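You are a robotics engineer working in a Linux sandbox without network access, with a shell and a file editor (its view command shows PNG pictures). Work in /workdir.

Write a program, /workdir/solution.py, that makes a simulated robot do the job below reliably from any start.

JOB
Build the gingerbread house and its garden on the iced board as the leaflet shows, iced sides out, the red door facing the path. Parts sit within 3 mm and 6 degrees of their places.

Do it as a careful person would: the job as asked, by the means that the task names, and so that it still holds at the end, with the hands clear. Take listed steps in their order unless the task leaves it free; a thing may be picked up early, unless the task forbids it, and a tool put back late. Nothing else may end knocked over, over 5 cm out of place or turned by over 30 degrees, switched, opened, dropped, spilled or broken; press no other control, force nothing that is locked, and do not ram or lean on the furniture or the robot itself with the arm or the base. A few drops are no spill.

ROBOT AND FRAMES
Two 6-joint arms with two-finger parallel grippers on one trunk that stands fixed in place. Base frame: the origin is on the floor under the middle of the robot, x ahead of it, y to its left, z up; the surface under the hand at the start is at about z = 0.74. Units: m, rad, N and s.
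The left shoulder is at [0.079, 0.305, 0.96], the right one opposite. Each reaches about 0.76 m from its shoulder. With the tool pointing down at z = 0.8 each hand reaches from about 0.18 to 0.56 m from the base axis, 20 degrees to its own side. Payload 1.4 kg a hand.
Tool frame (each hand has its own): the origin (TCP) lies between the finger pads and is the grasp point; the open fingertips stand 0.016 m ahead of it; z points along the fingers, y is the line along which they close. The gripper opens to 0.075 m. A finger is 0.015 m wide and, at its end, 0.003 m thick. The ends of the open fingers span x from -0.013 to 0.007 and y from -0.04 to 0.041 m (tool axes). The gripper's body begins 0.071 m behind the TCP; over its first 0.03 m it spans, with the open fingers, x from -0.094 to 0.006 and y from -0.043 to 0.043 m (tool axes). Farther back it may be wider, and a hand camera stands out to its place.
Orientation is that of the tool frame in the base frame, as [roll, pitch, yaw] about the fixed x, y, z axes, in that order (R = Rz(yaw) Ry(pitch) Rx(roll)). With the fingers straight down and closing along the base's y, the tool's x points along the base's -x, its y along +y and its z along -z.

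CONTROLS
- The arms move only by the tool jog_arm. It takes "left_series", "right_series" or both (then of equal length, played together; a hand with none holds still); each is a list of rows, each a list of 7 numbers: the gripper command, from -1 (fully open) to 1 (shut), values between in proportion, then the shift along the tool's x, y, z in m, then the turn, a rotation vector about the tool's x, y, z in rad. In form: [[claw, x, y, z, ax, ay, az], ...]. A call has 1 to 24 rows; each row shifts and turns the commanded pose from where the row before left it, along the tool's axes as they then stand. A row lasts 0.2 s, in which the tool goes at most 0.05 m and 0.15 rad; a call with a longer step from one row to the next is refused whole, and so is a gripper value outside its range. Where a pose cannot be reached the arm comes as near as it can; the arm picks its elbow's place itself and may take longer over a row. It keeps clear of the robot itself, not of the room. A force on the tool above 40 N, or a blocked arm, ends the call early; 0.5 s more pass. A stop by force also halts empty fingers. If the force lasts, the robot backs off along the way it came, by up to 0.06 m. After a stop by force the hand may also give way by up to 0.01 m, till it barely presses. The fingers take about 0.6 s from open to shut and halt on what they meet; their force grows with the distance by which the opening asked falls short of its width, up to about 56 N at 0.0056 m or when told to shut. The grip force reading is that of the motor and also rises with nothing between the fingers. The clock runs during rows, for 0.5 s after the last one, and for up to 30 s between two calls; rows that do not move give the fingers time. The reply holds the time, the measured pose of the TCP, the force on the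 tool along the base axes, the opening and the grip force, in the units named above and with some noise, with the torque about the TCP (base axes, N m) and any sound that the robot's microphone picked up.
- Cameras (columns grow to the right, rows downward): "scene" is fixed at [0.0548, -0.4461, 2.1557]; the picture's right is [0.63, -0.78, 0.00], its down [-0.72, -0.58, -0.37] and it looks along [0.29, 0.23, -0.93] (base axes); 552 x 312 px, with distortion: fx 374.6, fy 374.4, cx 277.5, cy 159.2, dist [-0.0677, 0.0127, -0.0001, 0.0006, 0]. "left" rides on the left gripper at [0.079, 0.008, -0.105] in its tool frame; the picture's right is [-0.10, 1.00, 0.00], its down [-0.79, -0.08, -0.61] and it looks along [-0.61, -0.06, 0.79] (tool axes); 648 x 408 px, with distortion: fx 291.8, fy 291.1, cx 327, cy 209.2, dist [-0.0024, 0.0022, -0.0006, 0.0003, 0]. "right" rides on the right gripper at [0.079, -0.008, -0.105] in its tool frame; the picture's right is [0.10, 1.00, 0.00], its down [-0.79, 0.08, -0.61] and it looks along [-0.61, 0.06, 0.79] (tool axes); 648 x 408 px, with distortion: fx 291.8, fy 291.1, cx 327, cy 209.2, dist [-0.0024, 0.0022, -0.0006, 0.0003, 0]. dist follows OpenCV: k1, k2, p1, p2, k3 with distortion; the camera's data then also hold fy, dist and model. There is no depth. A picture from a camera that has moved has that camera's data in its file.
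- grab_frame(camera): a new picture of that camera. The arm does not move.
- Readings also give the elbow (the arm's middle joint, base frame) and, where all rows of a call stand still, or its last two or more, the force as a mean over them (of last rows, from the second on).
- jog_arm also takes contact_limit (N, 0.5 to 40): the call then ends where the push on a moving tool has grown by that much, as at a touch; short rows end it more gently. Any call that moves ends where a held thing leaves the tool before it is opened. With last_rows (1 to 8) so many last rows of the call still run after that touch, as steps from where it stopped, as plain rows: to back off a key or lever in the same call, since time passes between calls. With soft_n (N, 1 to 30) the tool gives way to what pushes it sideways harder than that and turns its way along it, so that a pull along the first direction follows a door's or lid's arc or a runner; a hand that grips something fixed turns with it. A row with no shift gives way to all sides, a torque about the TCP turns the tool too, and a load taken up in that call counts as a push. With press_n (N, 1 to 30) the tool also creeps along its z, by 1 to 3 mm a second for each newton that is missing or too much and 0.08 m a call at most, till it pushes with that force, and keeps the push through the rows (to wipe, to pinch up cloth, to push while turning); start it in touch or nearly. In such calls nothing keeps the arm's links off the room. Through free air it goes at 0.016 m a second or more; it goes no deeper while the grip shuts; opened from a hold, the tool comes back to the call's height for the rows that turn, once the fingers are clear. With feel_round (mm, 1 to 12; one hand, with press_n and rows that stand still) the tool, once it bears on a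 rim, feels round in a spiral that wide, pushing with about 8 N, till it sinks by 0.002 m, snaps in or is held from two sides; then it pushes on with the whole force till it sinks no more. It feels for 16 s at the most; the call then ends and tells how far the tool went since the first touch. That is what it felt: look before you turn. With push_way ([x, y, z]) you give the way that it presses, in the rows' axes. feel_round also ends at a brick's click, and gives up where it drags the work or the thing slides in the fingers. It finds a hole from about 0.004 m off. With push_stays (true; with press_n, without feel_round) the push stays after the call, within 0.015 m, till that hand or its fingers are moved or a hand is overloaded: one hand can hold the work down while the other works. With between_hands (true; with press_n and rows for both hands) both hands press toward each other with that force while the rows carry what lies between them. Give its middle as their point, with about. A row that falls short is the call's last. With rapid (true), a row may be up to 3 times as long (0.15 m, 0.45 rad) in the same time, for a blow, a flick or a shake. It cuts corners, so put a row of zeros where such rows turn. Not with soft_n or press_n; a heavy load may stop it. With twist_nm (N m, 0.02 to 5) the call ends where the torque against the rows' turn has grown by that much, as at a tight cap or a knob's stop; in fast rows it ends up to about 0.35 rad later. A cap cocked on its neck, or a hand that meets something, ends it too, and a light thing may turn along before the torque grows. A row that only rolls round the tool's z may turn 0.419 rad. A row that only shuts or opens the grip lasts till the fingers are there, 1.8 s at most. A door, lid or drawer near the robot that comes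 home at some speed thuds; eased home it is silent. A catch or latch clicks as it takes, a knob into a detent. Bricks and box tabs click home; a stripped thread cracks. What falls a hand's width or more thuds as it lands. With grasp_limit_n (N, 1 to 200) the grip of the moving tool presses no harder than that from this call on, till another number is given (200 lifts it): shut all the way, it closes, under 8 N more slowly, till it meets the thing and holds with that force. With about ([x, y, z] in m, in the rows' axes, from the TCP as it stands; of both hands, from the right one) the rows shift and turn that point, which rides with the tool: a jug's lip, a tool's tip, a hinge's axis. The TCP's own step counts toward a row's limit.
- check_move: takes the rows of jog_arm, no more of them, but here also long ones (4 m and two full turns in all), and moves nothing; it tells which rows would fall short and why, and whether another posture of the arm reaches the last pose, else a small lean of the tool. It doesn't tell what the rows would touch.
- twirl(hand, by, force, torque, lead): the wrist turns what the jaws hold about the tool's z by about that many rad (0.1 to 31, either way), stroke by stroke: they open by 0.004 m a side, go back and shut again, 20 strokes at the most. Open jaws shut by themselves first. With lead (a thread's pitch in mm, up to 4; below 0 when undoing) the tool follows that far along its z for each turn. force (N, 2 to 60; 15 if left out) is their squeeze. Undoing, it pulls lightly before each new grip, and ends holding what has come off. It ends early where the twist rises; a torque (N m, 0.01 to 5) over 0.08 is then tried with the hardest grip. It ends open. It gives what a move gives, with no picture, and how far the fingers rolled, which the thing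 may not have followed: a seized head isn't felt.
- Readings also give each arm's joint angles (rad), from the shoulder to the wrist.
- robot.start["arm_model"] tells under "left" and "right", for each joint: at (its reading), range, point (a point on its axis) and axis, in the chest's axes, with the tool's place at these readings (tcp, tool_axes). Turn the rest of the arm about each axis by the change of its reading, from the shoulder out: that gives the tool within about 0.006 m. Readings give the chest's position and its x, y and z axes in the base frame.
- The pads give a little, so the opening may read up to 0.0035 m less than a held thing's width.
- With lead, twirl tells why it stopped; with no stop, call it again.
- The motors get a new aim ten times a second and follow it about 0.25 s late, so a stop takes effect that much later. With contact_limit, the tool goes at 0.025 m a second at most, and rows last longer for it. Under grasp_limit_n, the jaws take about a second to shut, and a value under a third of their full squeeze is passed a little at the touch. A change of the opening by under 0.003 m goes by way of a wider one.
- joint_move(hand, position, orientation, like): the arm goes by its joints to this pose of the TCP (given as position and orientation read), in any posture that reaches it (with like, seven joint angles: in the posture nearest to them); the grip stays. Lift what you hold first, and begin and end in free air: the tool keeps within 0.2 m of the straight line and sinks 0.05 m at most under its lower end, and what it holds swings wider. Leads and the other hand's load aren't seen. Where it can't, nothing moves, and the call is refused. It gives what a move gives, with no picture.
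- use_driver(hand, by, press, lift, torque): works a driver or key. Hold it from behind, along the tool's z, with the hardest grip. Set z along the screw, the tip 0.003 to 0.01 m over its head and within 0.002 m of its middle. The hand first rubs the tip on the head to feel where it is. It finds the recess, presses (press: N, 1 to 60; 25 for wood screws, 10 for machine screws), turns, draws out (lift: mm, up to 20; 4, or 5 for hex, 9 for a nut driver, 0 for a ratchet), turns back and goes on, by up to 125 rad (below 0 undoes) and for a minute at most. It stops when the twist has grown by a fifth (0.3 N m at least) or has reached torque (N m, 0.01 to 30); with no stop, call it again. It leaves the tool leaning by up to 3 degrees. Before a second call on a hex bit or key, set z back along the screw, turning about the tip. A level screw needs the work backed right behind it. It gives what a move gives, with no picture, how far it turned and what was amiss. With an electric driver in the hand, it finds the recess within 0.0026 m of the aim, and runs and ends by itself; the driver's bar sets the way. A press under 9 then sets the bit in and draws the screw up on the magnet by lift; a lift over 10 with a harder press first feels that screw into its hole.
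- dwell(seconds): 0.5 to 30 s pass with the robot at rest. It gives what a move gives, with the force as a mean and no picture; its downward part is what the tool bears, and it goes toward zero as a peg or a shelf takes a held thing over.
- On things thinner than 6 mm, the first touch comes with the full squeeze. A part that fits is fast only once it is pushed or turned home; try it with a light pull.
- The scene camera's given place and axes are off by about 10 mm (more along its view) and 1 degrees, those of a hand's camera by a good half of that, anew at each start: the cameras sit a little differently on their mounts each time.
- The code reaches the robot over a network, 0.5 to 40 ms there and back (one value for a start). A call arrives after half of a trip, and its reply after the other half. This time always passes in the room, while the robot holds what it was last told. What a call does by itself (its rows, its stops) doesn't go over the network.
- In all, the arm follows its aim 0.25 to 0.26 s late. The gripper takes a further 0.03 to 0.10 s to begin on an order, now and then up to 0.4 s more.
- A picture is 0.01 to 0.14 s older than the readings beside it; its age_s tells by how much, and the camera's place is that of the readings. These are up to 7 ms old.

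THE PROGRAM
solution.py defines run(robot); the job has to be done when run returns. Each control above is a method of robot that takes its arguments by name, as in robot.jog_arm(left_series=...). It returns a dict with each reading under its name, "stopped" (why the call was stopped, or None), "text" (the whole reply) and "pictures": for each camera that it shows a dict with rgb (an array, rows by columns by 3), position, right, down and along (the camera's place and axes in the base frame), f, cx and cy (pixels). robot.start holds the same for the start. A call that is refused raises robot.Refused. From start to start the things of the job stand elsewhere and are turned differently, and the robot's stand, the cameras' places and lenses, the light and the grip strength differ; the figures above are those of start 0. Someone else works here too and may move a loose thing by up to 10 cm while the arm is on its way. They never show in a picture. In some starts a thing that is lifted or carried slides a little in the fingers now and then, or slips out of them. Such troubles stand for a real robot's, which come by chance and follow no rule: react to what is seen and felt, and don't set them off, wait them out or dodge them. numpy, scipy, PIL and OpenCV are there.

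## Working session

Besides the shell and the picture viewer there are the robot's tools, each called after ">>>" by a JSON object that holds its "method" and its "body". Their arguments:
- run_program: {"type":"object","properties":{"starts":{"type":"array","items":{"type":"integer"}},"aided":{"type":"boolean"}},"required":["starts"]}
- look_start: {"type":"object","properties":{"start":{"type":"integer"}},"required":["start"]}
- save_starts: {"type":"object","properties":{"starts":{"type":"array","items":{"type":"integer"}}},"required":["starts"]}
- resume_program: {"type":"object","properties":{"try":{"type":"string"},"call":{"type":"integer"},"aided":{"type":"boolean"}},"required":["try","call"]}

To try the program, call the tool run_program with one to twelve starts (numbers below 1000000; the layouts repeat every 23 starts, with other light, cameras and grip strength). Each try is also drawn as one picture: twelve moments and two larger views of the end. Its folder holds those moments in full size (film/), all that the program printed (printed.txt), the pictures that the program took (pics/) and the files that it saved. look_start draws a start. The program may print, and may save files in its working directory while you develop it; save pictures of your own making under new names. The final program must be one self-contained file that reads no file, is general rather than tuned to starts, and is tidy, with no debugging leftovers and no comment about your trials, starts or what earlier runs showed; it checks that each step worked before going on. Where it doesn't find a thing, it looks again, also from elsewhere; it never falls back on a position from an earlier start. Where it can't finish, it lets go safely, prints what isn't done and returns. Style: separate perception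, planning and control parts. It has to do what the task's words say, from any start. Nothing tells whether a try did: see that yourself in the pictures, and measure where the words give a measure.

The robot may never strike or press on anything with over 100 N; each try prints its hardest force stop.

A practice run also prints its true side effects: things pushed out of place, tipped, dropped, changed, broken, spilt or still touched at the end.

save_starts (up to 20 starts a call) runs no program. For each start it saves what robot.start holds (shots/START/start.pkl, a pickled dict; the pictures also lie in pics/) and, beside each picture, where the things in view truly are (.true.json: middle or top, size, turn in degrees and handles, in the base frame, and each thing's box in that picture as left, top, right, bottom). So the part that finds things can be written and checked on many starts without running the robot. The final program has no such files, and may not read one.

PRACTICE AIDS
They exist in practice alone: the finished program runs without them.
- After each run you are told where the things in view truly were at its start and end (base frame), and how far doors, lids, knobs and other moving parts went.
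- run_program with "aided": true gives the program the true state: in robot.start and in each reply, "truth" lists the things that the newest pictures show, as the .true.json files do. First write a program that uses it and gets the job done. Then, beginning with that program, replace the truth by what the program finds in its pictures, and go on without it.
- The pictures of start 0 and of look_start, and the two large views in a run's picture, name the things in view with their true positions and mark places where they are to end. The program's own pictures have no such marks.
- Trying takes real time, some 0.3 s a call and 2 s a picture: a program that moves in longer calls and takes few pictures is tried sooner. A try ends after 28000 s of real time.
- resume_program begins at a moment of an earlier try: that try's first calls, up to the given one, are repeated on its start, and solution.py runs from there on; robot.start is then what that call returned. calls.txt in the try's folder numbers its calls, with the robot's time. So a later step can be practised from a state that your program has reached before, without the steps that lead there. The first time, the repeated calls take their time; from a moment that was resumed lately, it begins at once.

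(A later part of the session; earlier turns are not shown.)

```bash
cd /workdir; cat src/50_arm.py src/55_world.py
```

```text
# ============================================================================
# The arms: kinematics, and where they truly are for what they read
# ============================================================================

SIDES = {"left": 1, "right": -1}
JOINT_LOW = np.array([-2.58, -1.535, 0.035, -1.535, 0.035, -2.059])
JOINT_HIGH = np.array([3.019, 2.059, 3.054, 1.535, 3.106, 2.059])
UPPER_ARM, FOREARM, FOREARM_BEND = 0.264, np.hypot(0.245, 0.06), np.arctan2(0.06, 0.245)
FULL_OPENING = 0.075
PALM, FINGERS = palm_shape(), [finger_shape(1), finger_shape(-1)]
LINKS = [hidden_box((-35, -40, -35), (35, 40, 299)), hidden_box((-35, -35, 5), (275, 35, 95)),
         hidden_box((-31, -35, -40), (105, 35, 80))]


def link_frames(joints, side):
    """Frames of upper arm, forearm, wrist and tool, from the arm's foot."""
    q = np.moveaxis(np.asarray(joints, float), -1, 0)
    upper = turns(2, -side * q[0]) @ shift(x=0.02) @ turns(1, q[1])
    fore = upper @ shift(z=UPPER_ARM) @ turns(1, q[2] - np.pi / 2)
    wrist = fore @ shift(0.245, 0, 0.06) @ turns(1, q[3])
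    tool = (wrist @ shift(x=0.074) @ turns(2, side * (q[4] - np.pi / 2)) @ turns(0, -side * q[5])
            @ (shift(0.1663, 0, -0.044) @ turn(y=np.pi / 2)))
    return upper, fore, wrist, tool


def joint_angles(tools, side):
    """Inverse of link_frames; beyond reach the elbow comes out straight."""
    x, z = tools[..., :3, 0], tools[..., :3, 2]
    wrist = tools[..., :3, 3] - 0.1663 * z - 0.044 * x
    swing = np.arctan2(wrist[..., 1], wrist[..., 0])
    cos, sin = np.cos(swing), np.sin(swing)
    x, z = ((cos * v[..., 0] + sin * v[..., 1], cos * v[..., 1] - sin * v[..., 0], v[..., 2])
            for v in (x, z))
    pitch, yaw = np.arctan2(-z[2], z[0]), np.arcsin(np.clip(z[1], -1, 1))
    cos, sin = np.cos(pitch), np.sin(pitch)
    out = np.hypot(wrist[..., 0], wrist[..., 1]) - 0.02 - 0.074 * cos
    up = wrist[..., 2] + 0.074 * sin
    bend = np.arccos(np.clip((out ** 2 + up ** 2 - UPPER_ARM ** 2 - FOREARM ** 2)
                             / (2 * UPPER_ARM * FOREARM), -1, 1))
    shoulder = np.arctan2(out, up) - np.arctan2(FOREARM * np.sin(bend),
                                                UPPER_ARM + FOREARM * np.cos(bend))
    elbow = bend + FOREARM_BEND
    roll = np.arctan2(x[1] * np.cos(yaw) - (cos * x[0] - sin * x[2]) * np.sin(yaw),
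                      -sin * x[0] - cos * x[2])
    return np.stack([-side * swing, shoulder, elbow, pitch - shoulder - elbow + np.pi / 2,
                     np.pi / 2 + side * yaw, -side * roll], axis=-1)


def margin(joints):
    """How far the joints are from their limits and from singular postures, in rad."""
    limits = np.minimum(joints - JOINT_LOW, JOINT_HIGH - joints).min(axis=-1)
    straight = 0.7 * (joints[..., 2] - FOREARM_BEND - 0.25)
    return np.minimum(np.minimum(limits, straight), 1.3 - np.abs(joints[..., 4] - np.pi / 2))


def finger_frames(opening):
    return [shifts(np.multiply.outer(0.5113 * opening, (0, side, 0))) for side in (1, -1)]


def hand_boxes(tools, opening):
    fingers = zip(FINGERS, finger_frames(opening))
    return Boxes.join([PALM.boxes.at(tools)] + [f.boxes.at(tools @ at_) for f, at_ in fingers])


def read_tool(reading, name):
    rotation = Rotation.from_euler("xyz", reading[name + "_orientation"]).as_matrix()
    return frame(reading[name + "_position"], rotation)


def read_camera(picture):
    axes = np.array([picture["right"], picture["down"], picture["along"]], float).T
    return frame(picture["position"], orthonormal(axes))


class Flaws:
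    """An arm's errors: the place of its foot, its joints' zeros and their backlash."""

    SIGMA = np.r_[[0.006] * 3, [0.02] * 3, 0.01, 0.025, 0.03, 0.04, 0.04, 0.04, [0.002] * 6]

    def __init__(self):
        self.values = np.r_[np.zeros(12), 0.002, np.zeros(5)]

    def move(self, step):
        self.values = self.values + step


class Arm:
    """One arm's readings, and the estimate of its true tool and camera."""

    BACKLASH = 0.003

    def __init__(self, name, start, belief):
        self.name, self.side, self.belief = name, SIDES[name], belief
        self.foot = shift(0.06, 0.3 * self.side, 0.96)
        read = read_tool(start, name)
        self.mount = inverse(read) @ read_camera(start["pictures"][name])
        self.joints = self.read_joints(read)
        self.slack_side = np.zeros(6)
        self.flaws = Flaws()
        self.tool = Body(name + " hand", PALM, local=read)
        self.camera = Body(name + " camera", parent=self.tool, local=self.mount)
        self.fingers = [Body(name + " finger", shape, self.tool) for shape in FINGERS]
        self.links = [Body(name + " link", shape) for shape in LINKS]
        self.sight = View(start["pictures"][name], self.camera, [])
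        self.held = None
        belief.doubt(self.flaws, Flaws.SIGMA)
        belief.doubt(self.camera, (0.003, 0.003, 0.005, 0.007, 0.007, 0.007))
        belief.doubt(self.tool, np.zeros(6))
        self.follow(read, memory=0.0)
        self.take_reading(start)

    def read_joints(self, read):
        return joint_angles(inverse(self.foot) @ read, self.side)

    def read_pose(self, joints):
        return self.foot @ link_frames(joints, self.side)[-1]

    def frames(self, joints, flaws=None):
        """True frames of the links at these joint readings."""
        flaws = self.flaws.values if flaws is None else flaws
        foot = self.foot @ nudge(flaws[:6])
        true = joints + flaws[6:12] - flaws[12:] * self.slack_side
        return [foot @ link for link in link_frames(true, self.side)]

    def solve(self, tools):
        """Joint readings at which the tool is truly at these poses."""
        flaws = self.flaws.values
        true = joint_angles(inverse(self.foot @ nudge(flaws[:6])) @ tools, self.side)
        beyond = true[..., 2:3] <= FOREARM_BEND
        return np.where(beyond, true, true - flaws[6:12] + flaws[12:] * self.slack_side)

    def sensitivity(self):
        """The modelled tool pose, and how it changes with each flaw."""
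        pose = self.frames(self.joints)[-1]
        others = [self.frames(self.joints, self.flaws.values + 1e-5 * e)[-1] for e in np.eye(18)]
        return pose, np.array([offset(pose, other) for other in others]).T / 1e-5

    def follow(self, read, memory=None):
        """Carry the estimate of the true tool over to a new reading."""
        joints = self.read_joints(read)
        change = joints - self.joints
        if memory is None:
            if np.abs(change).max() < 1e-5:
                return
            memory = np.exp(-np.abs(change).max() / 0.3)
        old_pose, old = self.sensitivity()
        self.joints = joints
        self.slack_side = np.clip(self.slack_side + change / self.BACKLASH, -1, 1)
        pose, new = self.sensitivity()
        self.tool.local = pose @ nudge(memory * offset(old_pose, self.tool.local))
        by_joint = new[:, 6:12] * np.minimum(0.5 * np.abs(change), 0.0012)
        noise = by_joint @ by_joint.T + np.diag(
            (1 - memory ** 2) * np.repeat((0.001, 0.003), 3) ** 2 + np.repeat((1e-4, 4e-4), 3) ** 2)
        self.belief.predict(self.tool, [self.flaws, self.tool],
                            np.c_[new - memory * old, memory * np.eye(6)], noise)

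    def take_reading(self, reading):
        self.follow(read_tool(reading, self.name))
        self.opening = reading[self.name + "_grip_width"]
        self.squeeze = reading[self.name + "_finger_force"]
        for finger, local in zip(self.fingers, finger_frames(self.opening)):
            finger.local = local

    def take_picture(self, picture):
        self.follow(read_camera(picture) @ inverse(self.mount))

    def bodies(self):
        for link, pose in zip(self.links, self.frames(self.joints)):
            link.local = pose
        return [self.tool] + self.fingers + self.links

    @contextlib.contextmanager
    def supposed(self, joints):
        """For a while, the arm counts as standing at these joint readings."""
        before = self.joints, self.tool.local
        self.joints, self.tool.local = joints, self.frames(joints)[-1]
        try:
            yield
        finally:
            self.joints, self.tool.local = before

    def link_boxes(self, joints):
        return Boxes.join([link.boxes.at(pose) for link, pose in zip(LINKS, self.frames(joints))])

    def boxes(self, joints=None, opening=None, load=True):
        """The room that the arm and its load take at these joint readings."""
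        joints = self.joints if joints is None else joints
        tools = self.frames(joints)[-1]
        parts = [self.link_boxes(joints), hand_boxes(tools, self.opening if opening is None else opening)]
        if load and self.held:
            parts.append(self.held.shape.boxes.at(tools @ self.held.local))
        return Boxes.join(parts)


# ============================================================================
# The world: what is believed to be where, and how pictures correct it
# ============================================================================

FACING = turn(z=-90 * DEG)
FURNITURE = Boxes(np.array([shift(0.6, 0, TABLE_Z - 0.2), shift(0.0, 0, 0.775), shift(0, 0, 1.3)]),
                  np.array([(0.7, 1.2, 0.2), (0.15, 0.42, 0.11), (0.06, 0.06, 0.5)]))
ON_TABLE = np.array([0.05, 0.05, 0.0007, 0.002, 0.002, 0.12])
SEATED = np.array([0.0007, 0.0004, 0.0006, 0.012, 0.006, 0.008])


class World:
    def __init__(self, start):
        self.belief = Belief()
        self.arms = [Arm(name, start, self.belief) for name in SIDES]
        self.overhead = Body("scene camera", local=read_camera(start["pictures"]["scene"]))
        self.belief.doubt(self.overhead, (0.008, 0.008, 0.015, 0.015, 0.015, 0.015))
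        self.board = Body("board", board_shape(), local=shift(0.5, 0, BOARD_Z) @ FACING)
        self.leaflet = Body("leaflet", leaflet_shape(),
                            local=shift(0.7, 0, TABLE_Z) @ FACING @ turn(x=-27 * DEG))
        self.racks = [Body(name, rack_shape(half), local=shift(0.5, 0, RACK_Z) @ FACING)
                      for name, half in zip(RACKS, (145, 120))]
        self.pieces = [Body(kind, SHAPES[kind], rack, seat)
                       for rack in self.racks for kind, seat in RACKS[rack.name]]
        self.places = leaflet_steps()
        self.unknown = [self.board, self.leaflet] + self.racks
        for piece in self.pieces:
            self.belief.doubt(piece, SEATED)

    def other(self, arm):
        return self.arms[arm is self.arms[0]]

    def on(self, support):
        """A thing and the pieces that it carries."""
        return [support] + [piece for piece in self.pieces if piece.parent is support]

    def things(self):
        return [body for body in [self.board, self.leaflet] + self.racks + self.pieces
                if not any(body.rides_on(missing) for missing in self.unknown)]

    def bodies(self):
        return self.things() + [body for arm in self.arms for body in arm.bodies()]

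    def obstacles(self, without=()):
        """All that stands on the table."""
        held = [arm.held for arm in self.arms]
        return Boxes.join([FURNITURE] + [body.shape.boxes.at(body.pose) for body in self.things()
                                         if body not in held and body not in without])


class Eyes:
    """Takes pictures and fits the world to them."""

    def __init__(self, robot, world):
        self.robot, self.world, self.belief = robot, world, world.belief

    def view(self, arm=None):
        name = arm.name if arm else "scene"
        picture = self.robot.grab_frame(camera=name)["pictures"][name]
        if arm:
            arm.take_picture(picture)
        return View(picture, arm.camera if arm else self.world.overhead, self.world.bodies())

    def match(self, views, wanted, judged, stages, share=0.5, edges=25):
        """Fit the wanted bodies; adopt the result if the judged ones agree with the views."""
        fit = Fit(self.belief, [view.but(bodies=self.world.bodies()) for view in views], wanted, stages)
        count, found = fit.agreement(judged)
        if count >= edges and found >= share:
            fit.accept()
            return True
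        return False

    def calibrate(self, arm, view):
        """Where the hand's camera sits, from the fingers that it sees."""
        return self.match([view], arm.fingers, arm.fingers, NORMAL)

    def find(self, view, body, share=0.45):
        """Search the table for the board, the leaflet or a rack."""
        world, home = self.world, body.local
        if body not in world.unknown:
            world.unknown.append(body)
        members = world.on(body)
        body.local = frame(home[:3, 3], rot((0, 0, -np.pi / 2 - heading(home))) @ home[:3, :3])
        ground = Ground(view.but(bodies=world.bodies()), 0.005)
        radius = 0.36 if body is world.leaflet else 0.22
        world.unknown.remove(body)
        for likeness, pose in ground.candidates(body, members, radius, np.arange(-60, 61, 7.5) * DEG):
            body.local = pose
            self.belief.doubt(body, (0.05, 0.05, 0.02, 0.05, 0.1, 0.1) if body is world.leaflet else ON_TABLE)
            if likeness > 0.4 and self.match([view], members, members, ROUGH, share, 80):
                return True
        body.local = home
        world.unknown.append(body)
        return False
```

```bash
cd /workdir; cat src/60_plan.py src/62_paths.py src/70_motion.py
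```

```text
# ============================================================================
# Planning: grasps, handovers, paths and points of view
# ============================================================================

STAND_OFF = 0.045     # a grasp is approached from this far back along the fingers
SPARE = 0.014         # by this much the fingers open wider than what they take
LEEWAY = 0.007        # and by this much when they let go
LIFT = 0.025          # a piece is drawn this far out of its rack
MEETING_POINTS = [(0.36, 0, 0.93), (0.3, 0, 0.96), (0.4, 0, 1.0), (0.35, 0.1, 0.97), (0.35, -0.1, 0.97)]
HOVER = 0.006         # the gap over its place at which a piece is lined up


class Grasps:
    """Tool poses in a piece's frame, with the widths gripped and a cost for each."""

    def __init__(self, poses, widths, costs):
        self.poses, self.widths, self.costs = map(np.asarray, (poses, widths, costs))
        self.openings = np.minimum(self.widths + SPARE, FULL_OPENING)

    def __getitem__(self, index):
        return Grasps(self.poses[index], self.widths[index], self.costs[index])

    def __len__(self):
        return len(self.costs)

    def plus(self, costs):
        return Grasps(self.poses, self.widths, self.costs + costs)

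    def best(self, count):
        """The cheapest ones, thinned out so that they differ."""
        rank, chosen = self.costs.copy(), []
        marks = np.c_[self.poses[:, :3, 3] / 0.02, self.poses[:, :3, 2] / 0.4, self.poses[:, :3, 1]]
        while len(chosen) < count and np.isfinite(rank).any():
            chosen.append(rank.argmin())
            rank += np.exp(-np.sum((marks - marks[chosen[-1]]) ** 2, axis=1))
            rank[chosen[-1]] = np.inf
        return self[np.array(chosen, int)]


def both_ways(tip, closing, along, width, cost):
    """The two tool poses that put the fingertips at a point, given in millimetres."""
    return [(frame((tip - 16 * along) * MM, np.c_[np.cross(y, along), y, along]), width * MM, cost)
            for y in (closing, -closing)]


def pinches(shape):
    """Grasps on a biscuit's two faces, from every side."""
    mask = np.zeros((500, 500), np.uint8)
    cv2.fillPoly(mask, [np.rint(loop + 250).astype(np.int32) for loop in shape.loops], 1)
    z, x = np.argwhere(mask).mean(axis=0) - 250
    middle, grasps = np.array([x, 0, z]), []

    def inside(points):
        return mask[tuple(np.rint(points[..., [2, 0]].T + 250).astype(int))]

    for angle, aside in itertools.product(np.arange(0, 360, 15) * DEG, range(-63, 64, 7)):
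        along = np.array([np.sin(angle), 0, -np.cos(angle)])
        side = np.cross((0, 1, 0), along)
        line = middle + aside * side + np.outer(np.arange(-90, 90), along)
        hits = inside(line)
        for depth in (9.5, 15, 22, 30) if hits.any() else ():
            tip = line[hits.argmax()] + depth * along
            pad = tip + np.array([a * side - b * along for a in range(-6, 7, 2) for b in range(1, 20, 2)])
            cover = inside(pad).mean()
            if cover > 0.35 and inside(tip - 2 * along):
                cost = 5 * (1 - cover) ** 2 + (norm(tip - 8 * along - middle) / 60) ** 2
                grasps += both_ways(tip, np.array([0.0, 1, 0]), along, THICK, cost)
    return grasps


def clasps(centre, closing, width, cost, depths=(3, 10)):
    """Grasps across a piece at one spot, from all round the line of closing."""
    closing = np.array(closing, float) / norm(closing)
    first = np.cross(closing, (0, 1, 0) if abs(closing[1]) < 0.99 else (1, 0, 0))
    grasps = []
    for angle, depth in itertools.product(np.arange(0, 360, 15) * DEG, depths):
        along = rot(angle * closing) @ first / norm(first)
        grasps += both_ways(centre + depth * along, closing, along, width, cost + 2.5 / depth)
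    return grasps


def grasp_set(kind):
    shape, level, upright = SHAPES[kind], (1, 0, 0), (0, 0, 1)
    grasps = pinches(shape) if shape.loops else []
    if "gable" in kind:
        grasps += clasps((0, 0, 90.5), level, 67, 1.5) + clasps((0, 0, -5.5), level, 50, 2.5)
    elif kind == "wall":
        for x in (-20, 0, 20):
            grasps += clasps((x, 0, 29), upright, 58, 2)
    elif kind == "fence":
        grasps += clasps((0, 0, 14), level, 60, 1.2)
    elif "tree" in kind:
        grasps += clasps((0, 0, -5.5), level, 16, 2)
        grasps += clasps(*(((0, 0, 29.5), level, 40) if "tall" in kind else ((0, 0, 21.8), level, 31.6)), 2.5)
    elif kind == "cane":
        for z, angle in itertools.product((12, 26, 40), np.arange(0, 180, 22.5) * DEG):
            grasps += clasps((0, 0, z), (np.sin(angle), np.cos(angle), 0), 7.7, 0.5, (9,))
        grasps += clasps((6, 0, 58), (0, 1, 0), 7.7, 0, (12,))
    elif kind == "stick":
        for x, angle in itertools.product((-40, -20, 0, 20, 40), np.arange(0, 180, 15) * DEG):
            grasps += clasps((x, 0, 0), (0, np.cos(angle), np.sin(angle)), 10.8, (x / 45) ** 2, (4,))
    grasps = Grasps(*zip(*grasps))
    return grasps[hand_boxes(grasps.poses, grasps.openings).gap(shape.boxes) > 0.0015]


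def penalty(value, least, ample):
    """A cost that is small for an ample value, and grows without bound towards the least."""
    return np.where(value > least, ((ample - least) / np.maximum(value - least, 1e-9)) ** 1.5 / 4, np.inf)


def posture_cost(arm, tools):
    return penalty(margin(arm.solve(tools)), 0.0, 0.2)


def station_cost(arm, piece, grasps, spare, rise, obstacles):
    """The cost of taking or leaving a piece at a pose, by each grasp."""
    tools = piece @ grasps.poses
    stops = np.stack([tools, tools @ shift(z=-STAND_OFF), shifts(rise) @ tools])
    costs = posture_cost(arm, stops).max(axis=0)
    able = np.flatnonzero(costs < 20)
    costs[costs >= 20] = np.inf
    if len(able):
        openings = np.minimum(grasps.widths[able] + spare, FULL_OPENING)
        gaps = arm.boxes(arm.solve(stops[:, able]), openings, load=False).gap(obstacles, 0.015)
        costs[able] += penalty(gaps.min(axis=0), 0.0, 0.006)
    return costs


def meeting_cost(first, second):
    """For each pair of grasps, the cost of two hands holding one piece by them."""
    costs = np.empty((len(first), len(second)))
    for i, (pose, opening) in enumerate(zip(first.poses, first.openings)):
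        back = np.array([np.eye(4), shift(z=0.025)])[:, None]
        others = back @ inverse(pose) @ second.poses @ inverse(back)
        gaps = hand_boxes(others, second.openings).gap(hand_boxes(np.eye(4), opening), 0.025)
        costs[i] = penalty(gaps.min(axis=0), 0.003, 0.016)
    return costs


class Route:
    """How a piece gets to its place: the hands in turn, each with its grasp."""

    def __init__(self, piece, cost, holds):
        self.piece, self.cost, self.holds = piece, cost, holds


class Planner:
    HANDOVER = 4.0

    def __init__(self, world):
        self.world = world
        self.grasps = {kind: grasp_set(kind) for kind in SHAPES}
        self.turnings = np.tile(np.eye(4), (700, 1, 1))
        self.turnings[:, :3, :3] = Rotation.random(700, random_state=1).as_matrix()

    def takes(self, arm, piece):
        """The piece's grasps, with the cost of taking it from where it is."""
        grasps = self.grasps[piece.name]
        return grasps.plus(station_cost(arm, piece.pose, grasps, SPARE, (0, 0, LIFT),
                                        self.world.obstacles([piece])))

    def leaves(self, arm, place, grasps):
        """For each grasp, the cost of putting a piece in its place, and the pose it then has."""
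        board, obstacles = self.world.board.pose, self.world.obstacles()
        rise = board[:3, :3] @ place.way * (place.depth + HOVER)
        poses = place.poses()
        costs = np.array([station_cost(arm, board @ pose, grasps, LEEWAY, rise, obstacles) for pose in poses])
        return costs.min(axis=0), poses[costs.argmin(axis=0)]

    def meeting_poses(self, piece, middle):
        """Poses of the piece in the free air before the board."""
        centre = piece.shape.centres.mean(axis=0)
        return shifts(middle) @ self.turnings @ shifts(-centre)

    def handover_costs(self, piece, giver, given, taken):
        """For each pair of grasps, the cost of passing the piece from one to the other."""
        poses = self.meeting_poses(piece, (0.36, 0, 0.93))[:, None]
        giving = posture_cost(giver, poses @ given.poses).astype(np.float32)
        taking = posture_cost(self.world.other(giver), poses @ taken.poses).astype(np.float32)
        postures = np.array([(column[:, None] + taking).min(axis=0) for column in giving.T])
        return self.HANDOVER + postures + meeting_cost(given, taken)

    def route(self, piece, place, starts):
        """The cheapest route from any of the first holds, given as arms with their grasps."""
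        grasps = self.grasps[piece.name]
        routes = [Route(piece, np.inf, [])]
        for arm, first in starts:
            first = first[np.isfinite(first.costs)]
            if len(first):
                costs = first.costs + self.leaves(arm, place, first)[0]
                routes.append(Route(piece, costs.min(), [(arm, first[costs.argmin()])]))
        if min(route.cost for route in routes) > self.HANDOVER + 3:
            lasts = {arm: grasps.plus(self.leaves(arm, place, grasps)[0]).best(60) for arm in self.world.arms}
            for count in (1, 2):
                if min(route.cost for route in routes) > count * (self.HANDOVER + 2) + 1:
                    routes += [self.relay(piece, arm, [first.best(60)] + [grasps.best(120)] * (count - 1)
                                          + [lasts[self.world.other(arm) if count == 1 else arm]])
                               for arm, first in starts]
        return min(routes, key=lambda route: route.cost)

    def relay(self, piece, arm, stages):
        """The cheapest chain of grasps, one from each stage, with the hands taking turns."""
        if not all(map(len, stages)):
            return Route(piece, np.inf, [])
        costs, chains = stages[0].costs, [[(arm, grasp)] for grasp in stages[0]]
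        for given, taken in zip(stages, stages[1:]):
            totals = costs[:, None] + self.handover_costs(piece, arm, given, taken) + taken.costs
            arm, costs = self.world.other(arm), totals.min(axis=0)
            chains = [chains[i] + [(arm, grasp)] for i, grasp in zip(totals.argmin(axis=0), taken)]
        return Route(piece, costs.min(), chains[costs.argmin()])

    def meeting(self, giver, grasp):
        """The giver's postures for passing its piece on to this grasp, best first."""
        piece, taker = giver.held, self.world.other(giver)
        poses = np.concatenate([self.meeting_poses(piece, middle) for middle in MEETING_POINTS])
        giving, taking = poses @ inverse(piece.local), poses @ grasp.poses
        back = shift(z=-STAND_OFF)
        stops = [(giver, giving), (giver, giving @ back), (taker, taking), (taker, taking @ back)]
        costs = sum(posture_cost(arm, tools) for arm, tools in stops)
        costs += 0.1 * sum(np.abs(arm.solve(tools) - REST).sum(axis=1) for arm, tools in stops[::2])
        obstacles, choices = self.world.obstacles(), []
        for index in np.argsort(costs)[:40]:
            if np.isfinite(costs[index]):
                gives, takes = giver.solve(giving[index]), taker.solve(taking[index])
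                room = min(arm.boxes(arm.solve(tools[index])).gap(obstacles) for arm, tools in stops)
                apart = min(giver.link_boxes(gives).gap(taker.boxes(takes)),
                            taker.link_boxes(takes).gap(giver.boxes(gives)))
                choices.append((costs[index] + penalty(min(room, apart), 0.015, 0.03), index))
        return [giver.solve(giving[index]) for cost, index in sorted(choices) if np.isfinite(cost)]


class Stuck(Exception):
    """A step did not work out."""


REST = np.array([-0.25, -0.3, 1.5, 1.45, np.pi / 2, -0.25])


def detours(arm, joints):
    """Postures near the given one, from which the hand has more room."""
    tool = arm.frames(joints)[-1]
    inward = (arm.foot - tool)[:3, 3] * (1, 1, 0)
    up, back, inward = np.array([0, 0, 1.0]), -tool[:3, 2], inward / norm(inward)
    steps = [0.04 * up, 0.04 * back, 0.09 * up, 0.09 * back, 0.06 * up + 0.03 * inward,
             0.13 * up + 0.07 * inward, 0.06 * up + 0.1 * inward, 0.07 * (up + back)]
    postures = arm.solve(shifts(np.array(steps)) @ tool)
    return list(postures[margin(postures) > -0.05])


def joint_line(a, b, step):
    return np.linspace(a, b, int(np.abs(b - a).max() / step) + 2)


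def find_path(world, arm, goal):
    """Postures to pass on the way to the goal, well clear of everything; or None."""
    obstacles = Boxes.join([world.obstacles(), world.other(arm).boxes()])
    ends = np.array([arm.joints, goal])
    end_gaps = arm.boxes(ends).gap(obstacles)
    end_points = arm.frames(ends)[-1][:, :3, 3]
    postures = [arm.joints, goal, REST] + detours(arm, arm.joints) + detours(arm, goal)
    postures += [(a + b) / 2 for a, b in ((arm.joints, REST), (goal, REST))]
    postures.append(np.r_[goal[0], REST[1:5], goal[5]])
    postures.append(np.r_[arm.joints[0], REST[1:5], goal[5]])

    def is_clear(a, b, room):
        line = joint_line(a, b, 0.03)
        travelled = np.linalg.norm(arm.frames(line)[-1][:, None, :3, 3] - end_points, axis=2)
        needed = np.minimum((end_gaps - 0.3 * np.abs(end_gaps) + 4 * room * travelled).min(axis=1), room)
        return np.all(arm.boxes(line).gap(obstacles) >= needed)

    for room in (0.025, 0.01):
        queue, reached = [(0.0, [0])], set()
        while queue:
            length, trail = heapq.heappop(queue)
            here = trail[-1]
            if here in reached or here and not is_clear(postures[trail[-2]], postures[here], room):
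                continue
            if here == 1:
                return [postures[i] for i in trail[1:]]
            reached.add(here)
            so_far = length - np.abs(goal - postures[here]).max() if here else 0.0
            for i, posture in enumerate(postures):
                ahead = np.abs(posture - postures[here]).max() + np.abs(goal - posture).max()
                heapq.heappush(queue, (so_far + ahead + 0.05, trail + [i]))
    return None


def looking_at(arm, point, distances=(0.17, 0.23)):
    """Tool poses from which the hand's camera sees a point past the fingers."""
    azimuth, height, distance, below, roll = (grid.ravel() for grid in np.meshgrid(
        np.arange(0, 360, 15) * DEG, np.array([12, 24, 36, 50, 65]) * DEG, distances,
        np.array([4, 16]) * DEG, np.array([-50, -25, 0, 25, 50]) * DEG))
    level = frame(rotation=[[0, 0, 1], [1, 0, 0], [0, 1, 0]])
    cameras = (shifts(point) @ turns(2, azimuth) @ turns(1, height) @ level
               @ shifts(np.outer(distance, (0, 0, -1))) @ turns(2, roll) @ turns(0, -below))
    return cameras @ inverse(arm.camera.local)


def sharpness(world, arm, piece, reference):
    """What the arm's picture would tell of the piece's pose relative to the reference bodies."""
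    edges = Edges(arm.sight.but(bodies=world.bodies()), [piece] + reference, 2)
    spreads = [np.linalg.inv(4 * edges.information(bodies, piece.pose) + np.diag(np.repeat(sigma, 3) ** -2.0))
               for bodies, sigma in (([piece], (0.01, 0.1)), (reference, (0.002, 0.005)))]
    return np.linalg.inv(spreads[0] + spreads[1] * bool(reference))


def viewpoint(world, arm, piece, reference, spots, keep_out, known=0.0, avoid=()):
    """The posture from which the arm best sees where the given spots of a piece are."""
    postures = np.r_[arm.joints[None], arm.solve(looking_at(arm, apply(piece.pose, spots.mean(axis=0))))]
    postures = postures[margin(postures) > 0.1]
    gaps = np.minimum(arm.boxes(postures).gap(world.obstacles()), arm.boxes(postures).gap(keep_out) - 0.01)
    postures = postures[gaps > 0.02]
    eyes = (arm.frames(postures)[-1] @ arm.camera.local)[:, :3, 3]
    rank = 0.1 * np.abs(postures - arm.joints).max(axis=1) + 0.1 / margin(postures)
    rank[np.all(postures == arm.joints, axis=1)] = 0
    for eye in avoid:
        rank += 5 * (np.linalg.norm(eyes - eye, axis=1) < 0.07)
    levers = np.vstack([np.c_[np.eye(3), np.cross(np.eye(3), spot).T] for spot in spots])
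    choices = []
    for _ in range(min(30, len(postures))):
        index = rank.argmin()
        with arm.supposed(postures[index]):
            spread_ = np.linalg.inv(known + sharpness(world, arm, piece, reference))
        blur = np.sqrt(np.trace(levers @ spread_ @ levers.T) / len(spots))
        choices.append((blur * (1 + 0.25 * rank[index]), index))
        rank += 2 * np.exp(-np.sum((eyes - eyes[index]) ** 2, axis=1) / 0.04 ** 2)
    return [postures[index] for _, index in sorted(choices)]


# ============================================================================
# Control: moving soft arms with friction in their joints
# ============================================================================

FRICTION = np.array([0.0055, 0.016, 0.009, 0.009, 0.008, 0.008])  # lag of each joint, rad
HOLDING = 2.0  # the least squeeze at which the fingers count as holding something


class Drive:
    """Moves one arm. Joints lag their command by their friction, which it makes up for."""

    def __init__(self, robot, world, arm):
        self.robot, self.world, self.arm = robot, world, arm
        self.command = arm.read_pose(arm.joints)
        self.grip = 1 - 2 * min(arm.opening / FULL_OPENING, 1)
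        self.droop = np.zeros(6)

    def send(self, postures, still=1, **options):
        """Command the postures, one a row, and then stand still for some rows."""
        poses = []
        for pose in self.arm.read_pose(np.array(postures)) if len(postures) else ():
            last = poses[-1] if poses else self.command
            step = offset(last, pose)
            poses += list(between(last, pose, int(max(norm(step[:3]) / 0.045, norm(step[3:]) / 0.14)) + 1))
        poses += [poses[-1] if poses else self.command] * still
        for first in range(0, len(poses), 24):
            rows = []
            for pose in poses[first:first + 24]:
                rows.append([float(self.grip)] + offset(self.command, pose).tolist())
                self.command = pose
            reply = self.robot.jog_arm(**{self.arm.name + "_series": rows}, **options)
            for arm in self.world.arms:
                arm.take_reading(reply)
            if reply["stopped"]:
                self.command = self.arm.read_pose(self.arm.joints)
                raise Stuck("the %s arm was stopped: %s" % (self.arm.name, reply["stopped"]))

    def lag(self):
        return self.arm.read_joints(self.command) - self.arm.joints - self.droop

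    def learn(self, change):
        """After a free move, what lag is not friction is droop."""
        moved = np.abs(change) > 0.012
        self.droop += 0.25 * moved * (self.lag() - FRICTION * np.sign(change))

    def travel(self, path):
        """Go through postures in the free air, and come gently to rest at the last."""
        line = np.concatenate([joint_line(a, b, 0.09)[1:] for a, b in zip([self.arm.joints] + path, path)])
        change = path[-1] - ([self.arm.joints] + path)[-2]
        last = line[-2] if len(line) > 1 else self.arm.joints
        line = np.r_[line[:-1], last + np.outer((0.6, 0.9, 1.0), line[-1] - last)]
        self.send(line + self.droop + FRICTION * np.clip(change / 0.003, -1, 1))
        self.learn(change)

    def glide(self, *goals, pace=0.012, free=True):
        """Move the true tool straight through poses nearby, by the pace in each row."""
        arm, poses, ways = self.arm, [self.arm.tool.pose], []
        for goal in goals:
            step = offset(poses[-1], goal)
            count = int(max(norm(step[:3]), 0.2 * norm(step[3:])) / pace) + 1
            poses += list(between(poses[-1], goal, count))
            ways += [count] * count
        changes = arm.solve(np.array(poses))
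        ways = np.clip(np.diff(changes, axis=0) * np.array(ways)[:, None] / 0.0015, -1, 1)
        backlash = arm.flaws.values[12:] * np.abs(ways) * (np.sign(ways) - arm.slack_side)
        line = arm.joints + self.droop + changes[1:] - changes[0] + backlash + FRICTION * ways
        before = arm.joints
        self.send(np.r_[[arm.joints + self.droop + 0.8 * FRICTION * ways[0]], line])
        if free and len(goals) == 1:
            self.learn(arm.joints - before)

    def settle(self, goal, spots, tolerance, tries=4):
        """Glide until the given spots, fixed to the tool, are where the goal puts them."""
        for _ in range(tries):
            if misfit(self.arm.tool.pose, goal, spots) < tolerance:
                break
            self.glide(goal)

    def jaws(self, width):
        self.grip = float(np.clip(1 - 2 * width / FULL_OPENING, -1, 1))
        self.send([])

    def prepare(self, width):
        """The jaws step by whole millimetres from where they stand, so they start from shut."""
        self.jaws(0.0)
        self.jaws(width)

    def pinch(self, width):
        """Biscuits shatter under the full squeeze: ask for just a little less than the width."""
        first = int(round(width / MM - 0.6))
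        for aim in range(first, first - 4, -1) if first >= 10 else [first // 2 * 2]:
            self.jaws((aim + 0.4) * MM)
            if self.arm.squeeze > HOLDING + 1:
                return True
        return self.arm.squeeze > HOLDING


def misfit(pose, goal, spots):
    return np.linalg.norm(apply(pose, spots) - apply(goal, spots), axis=-1).max()
```

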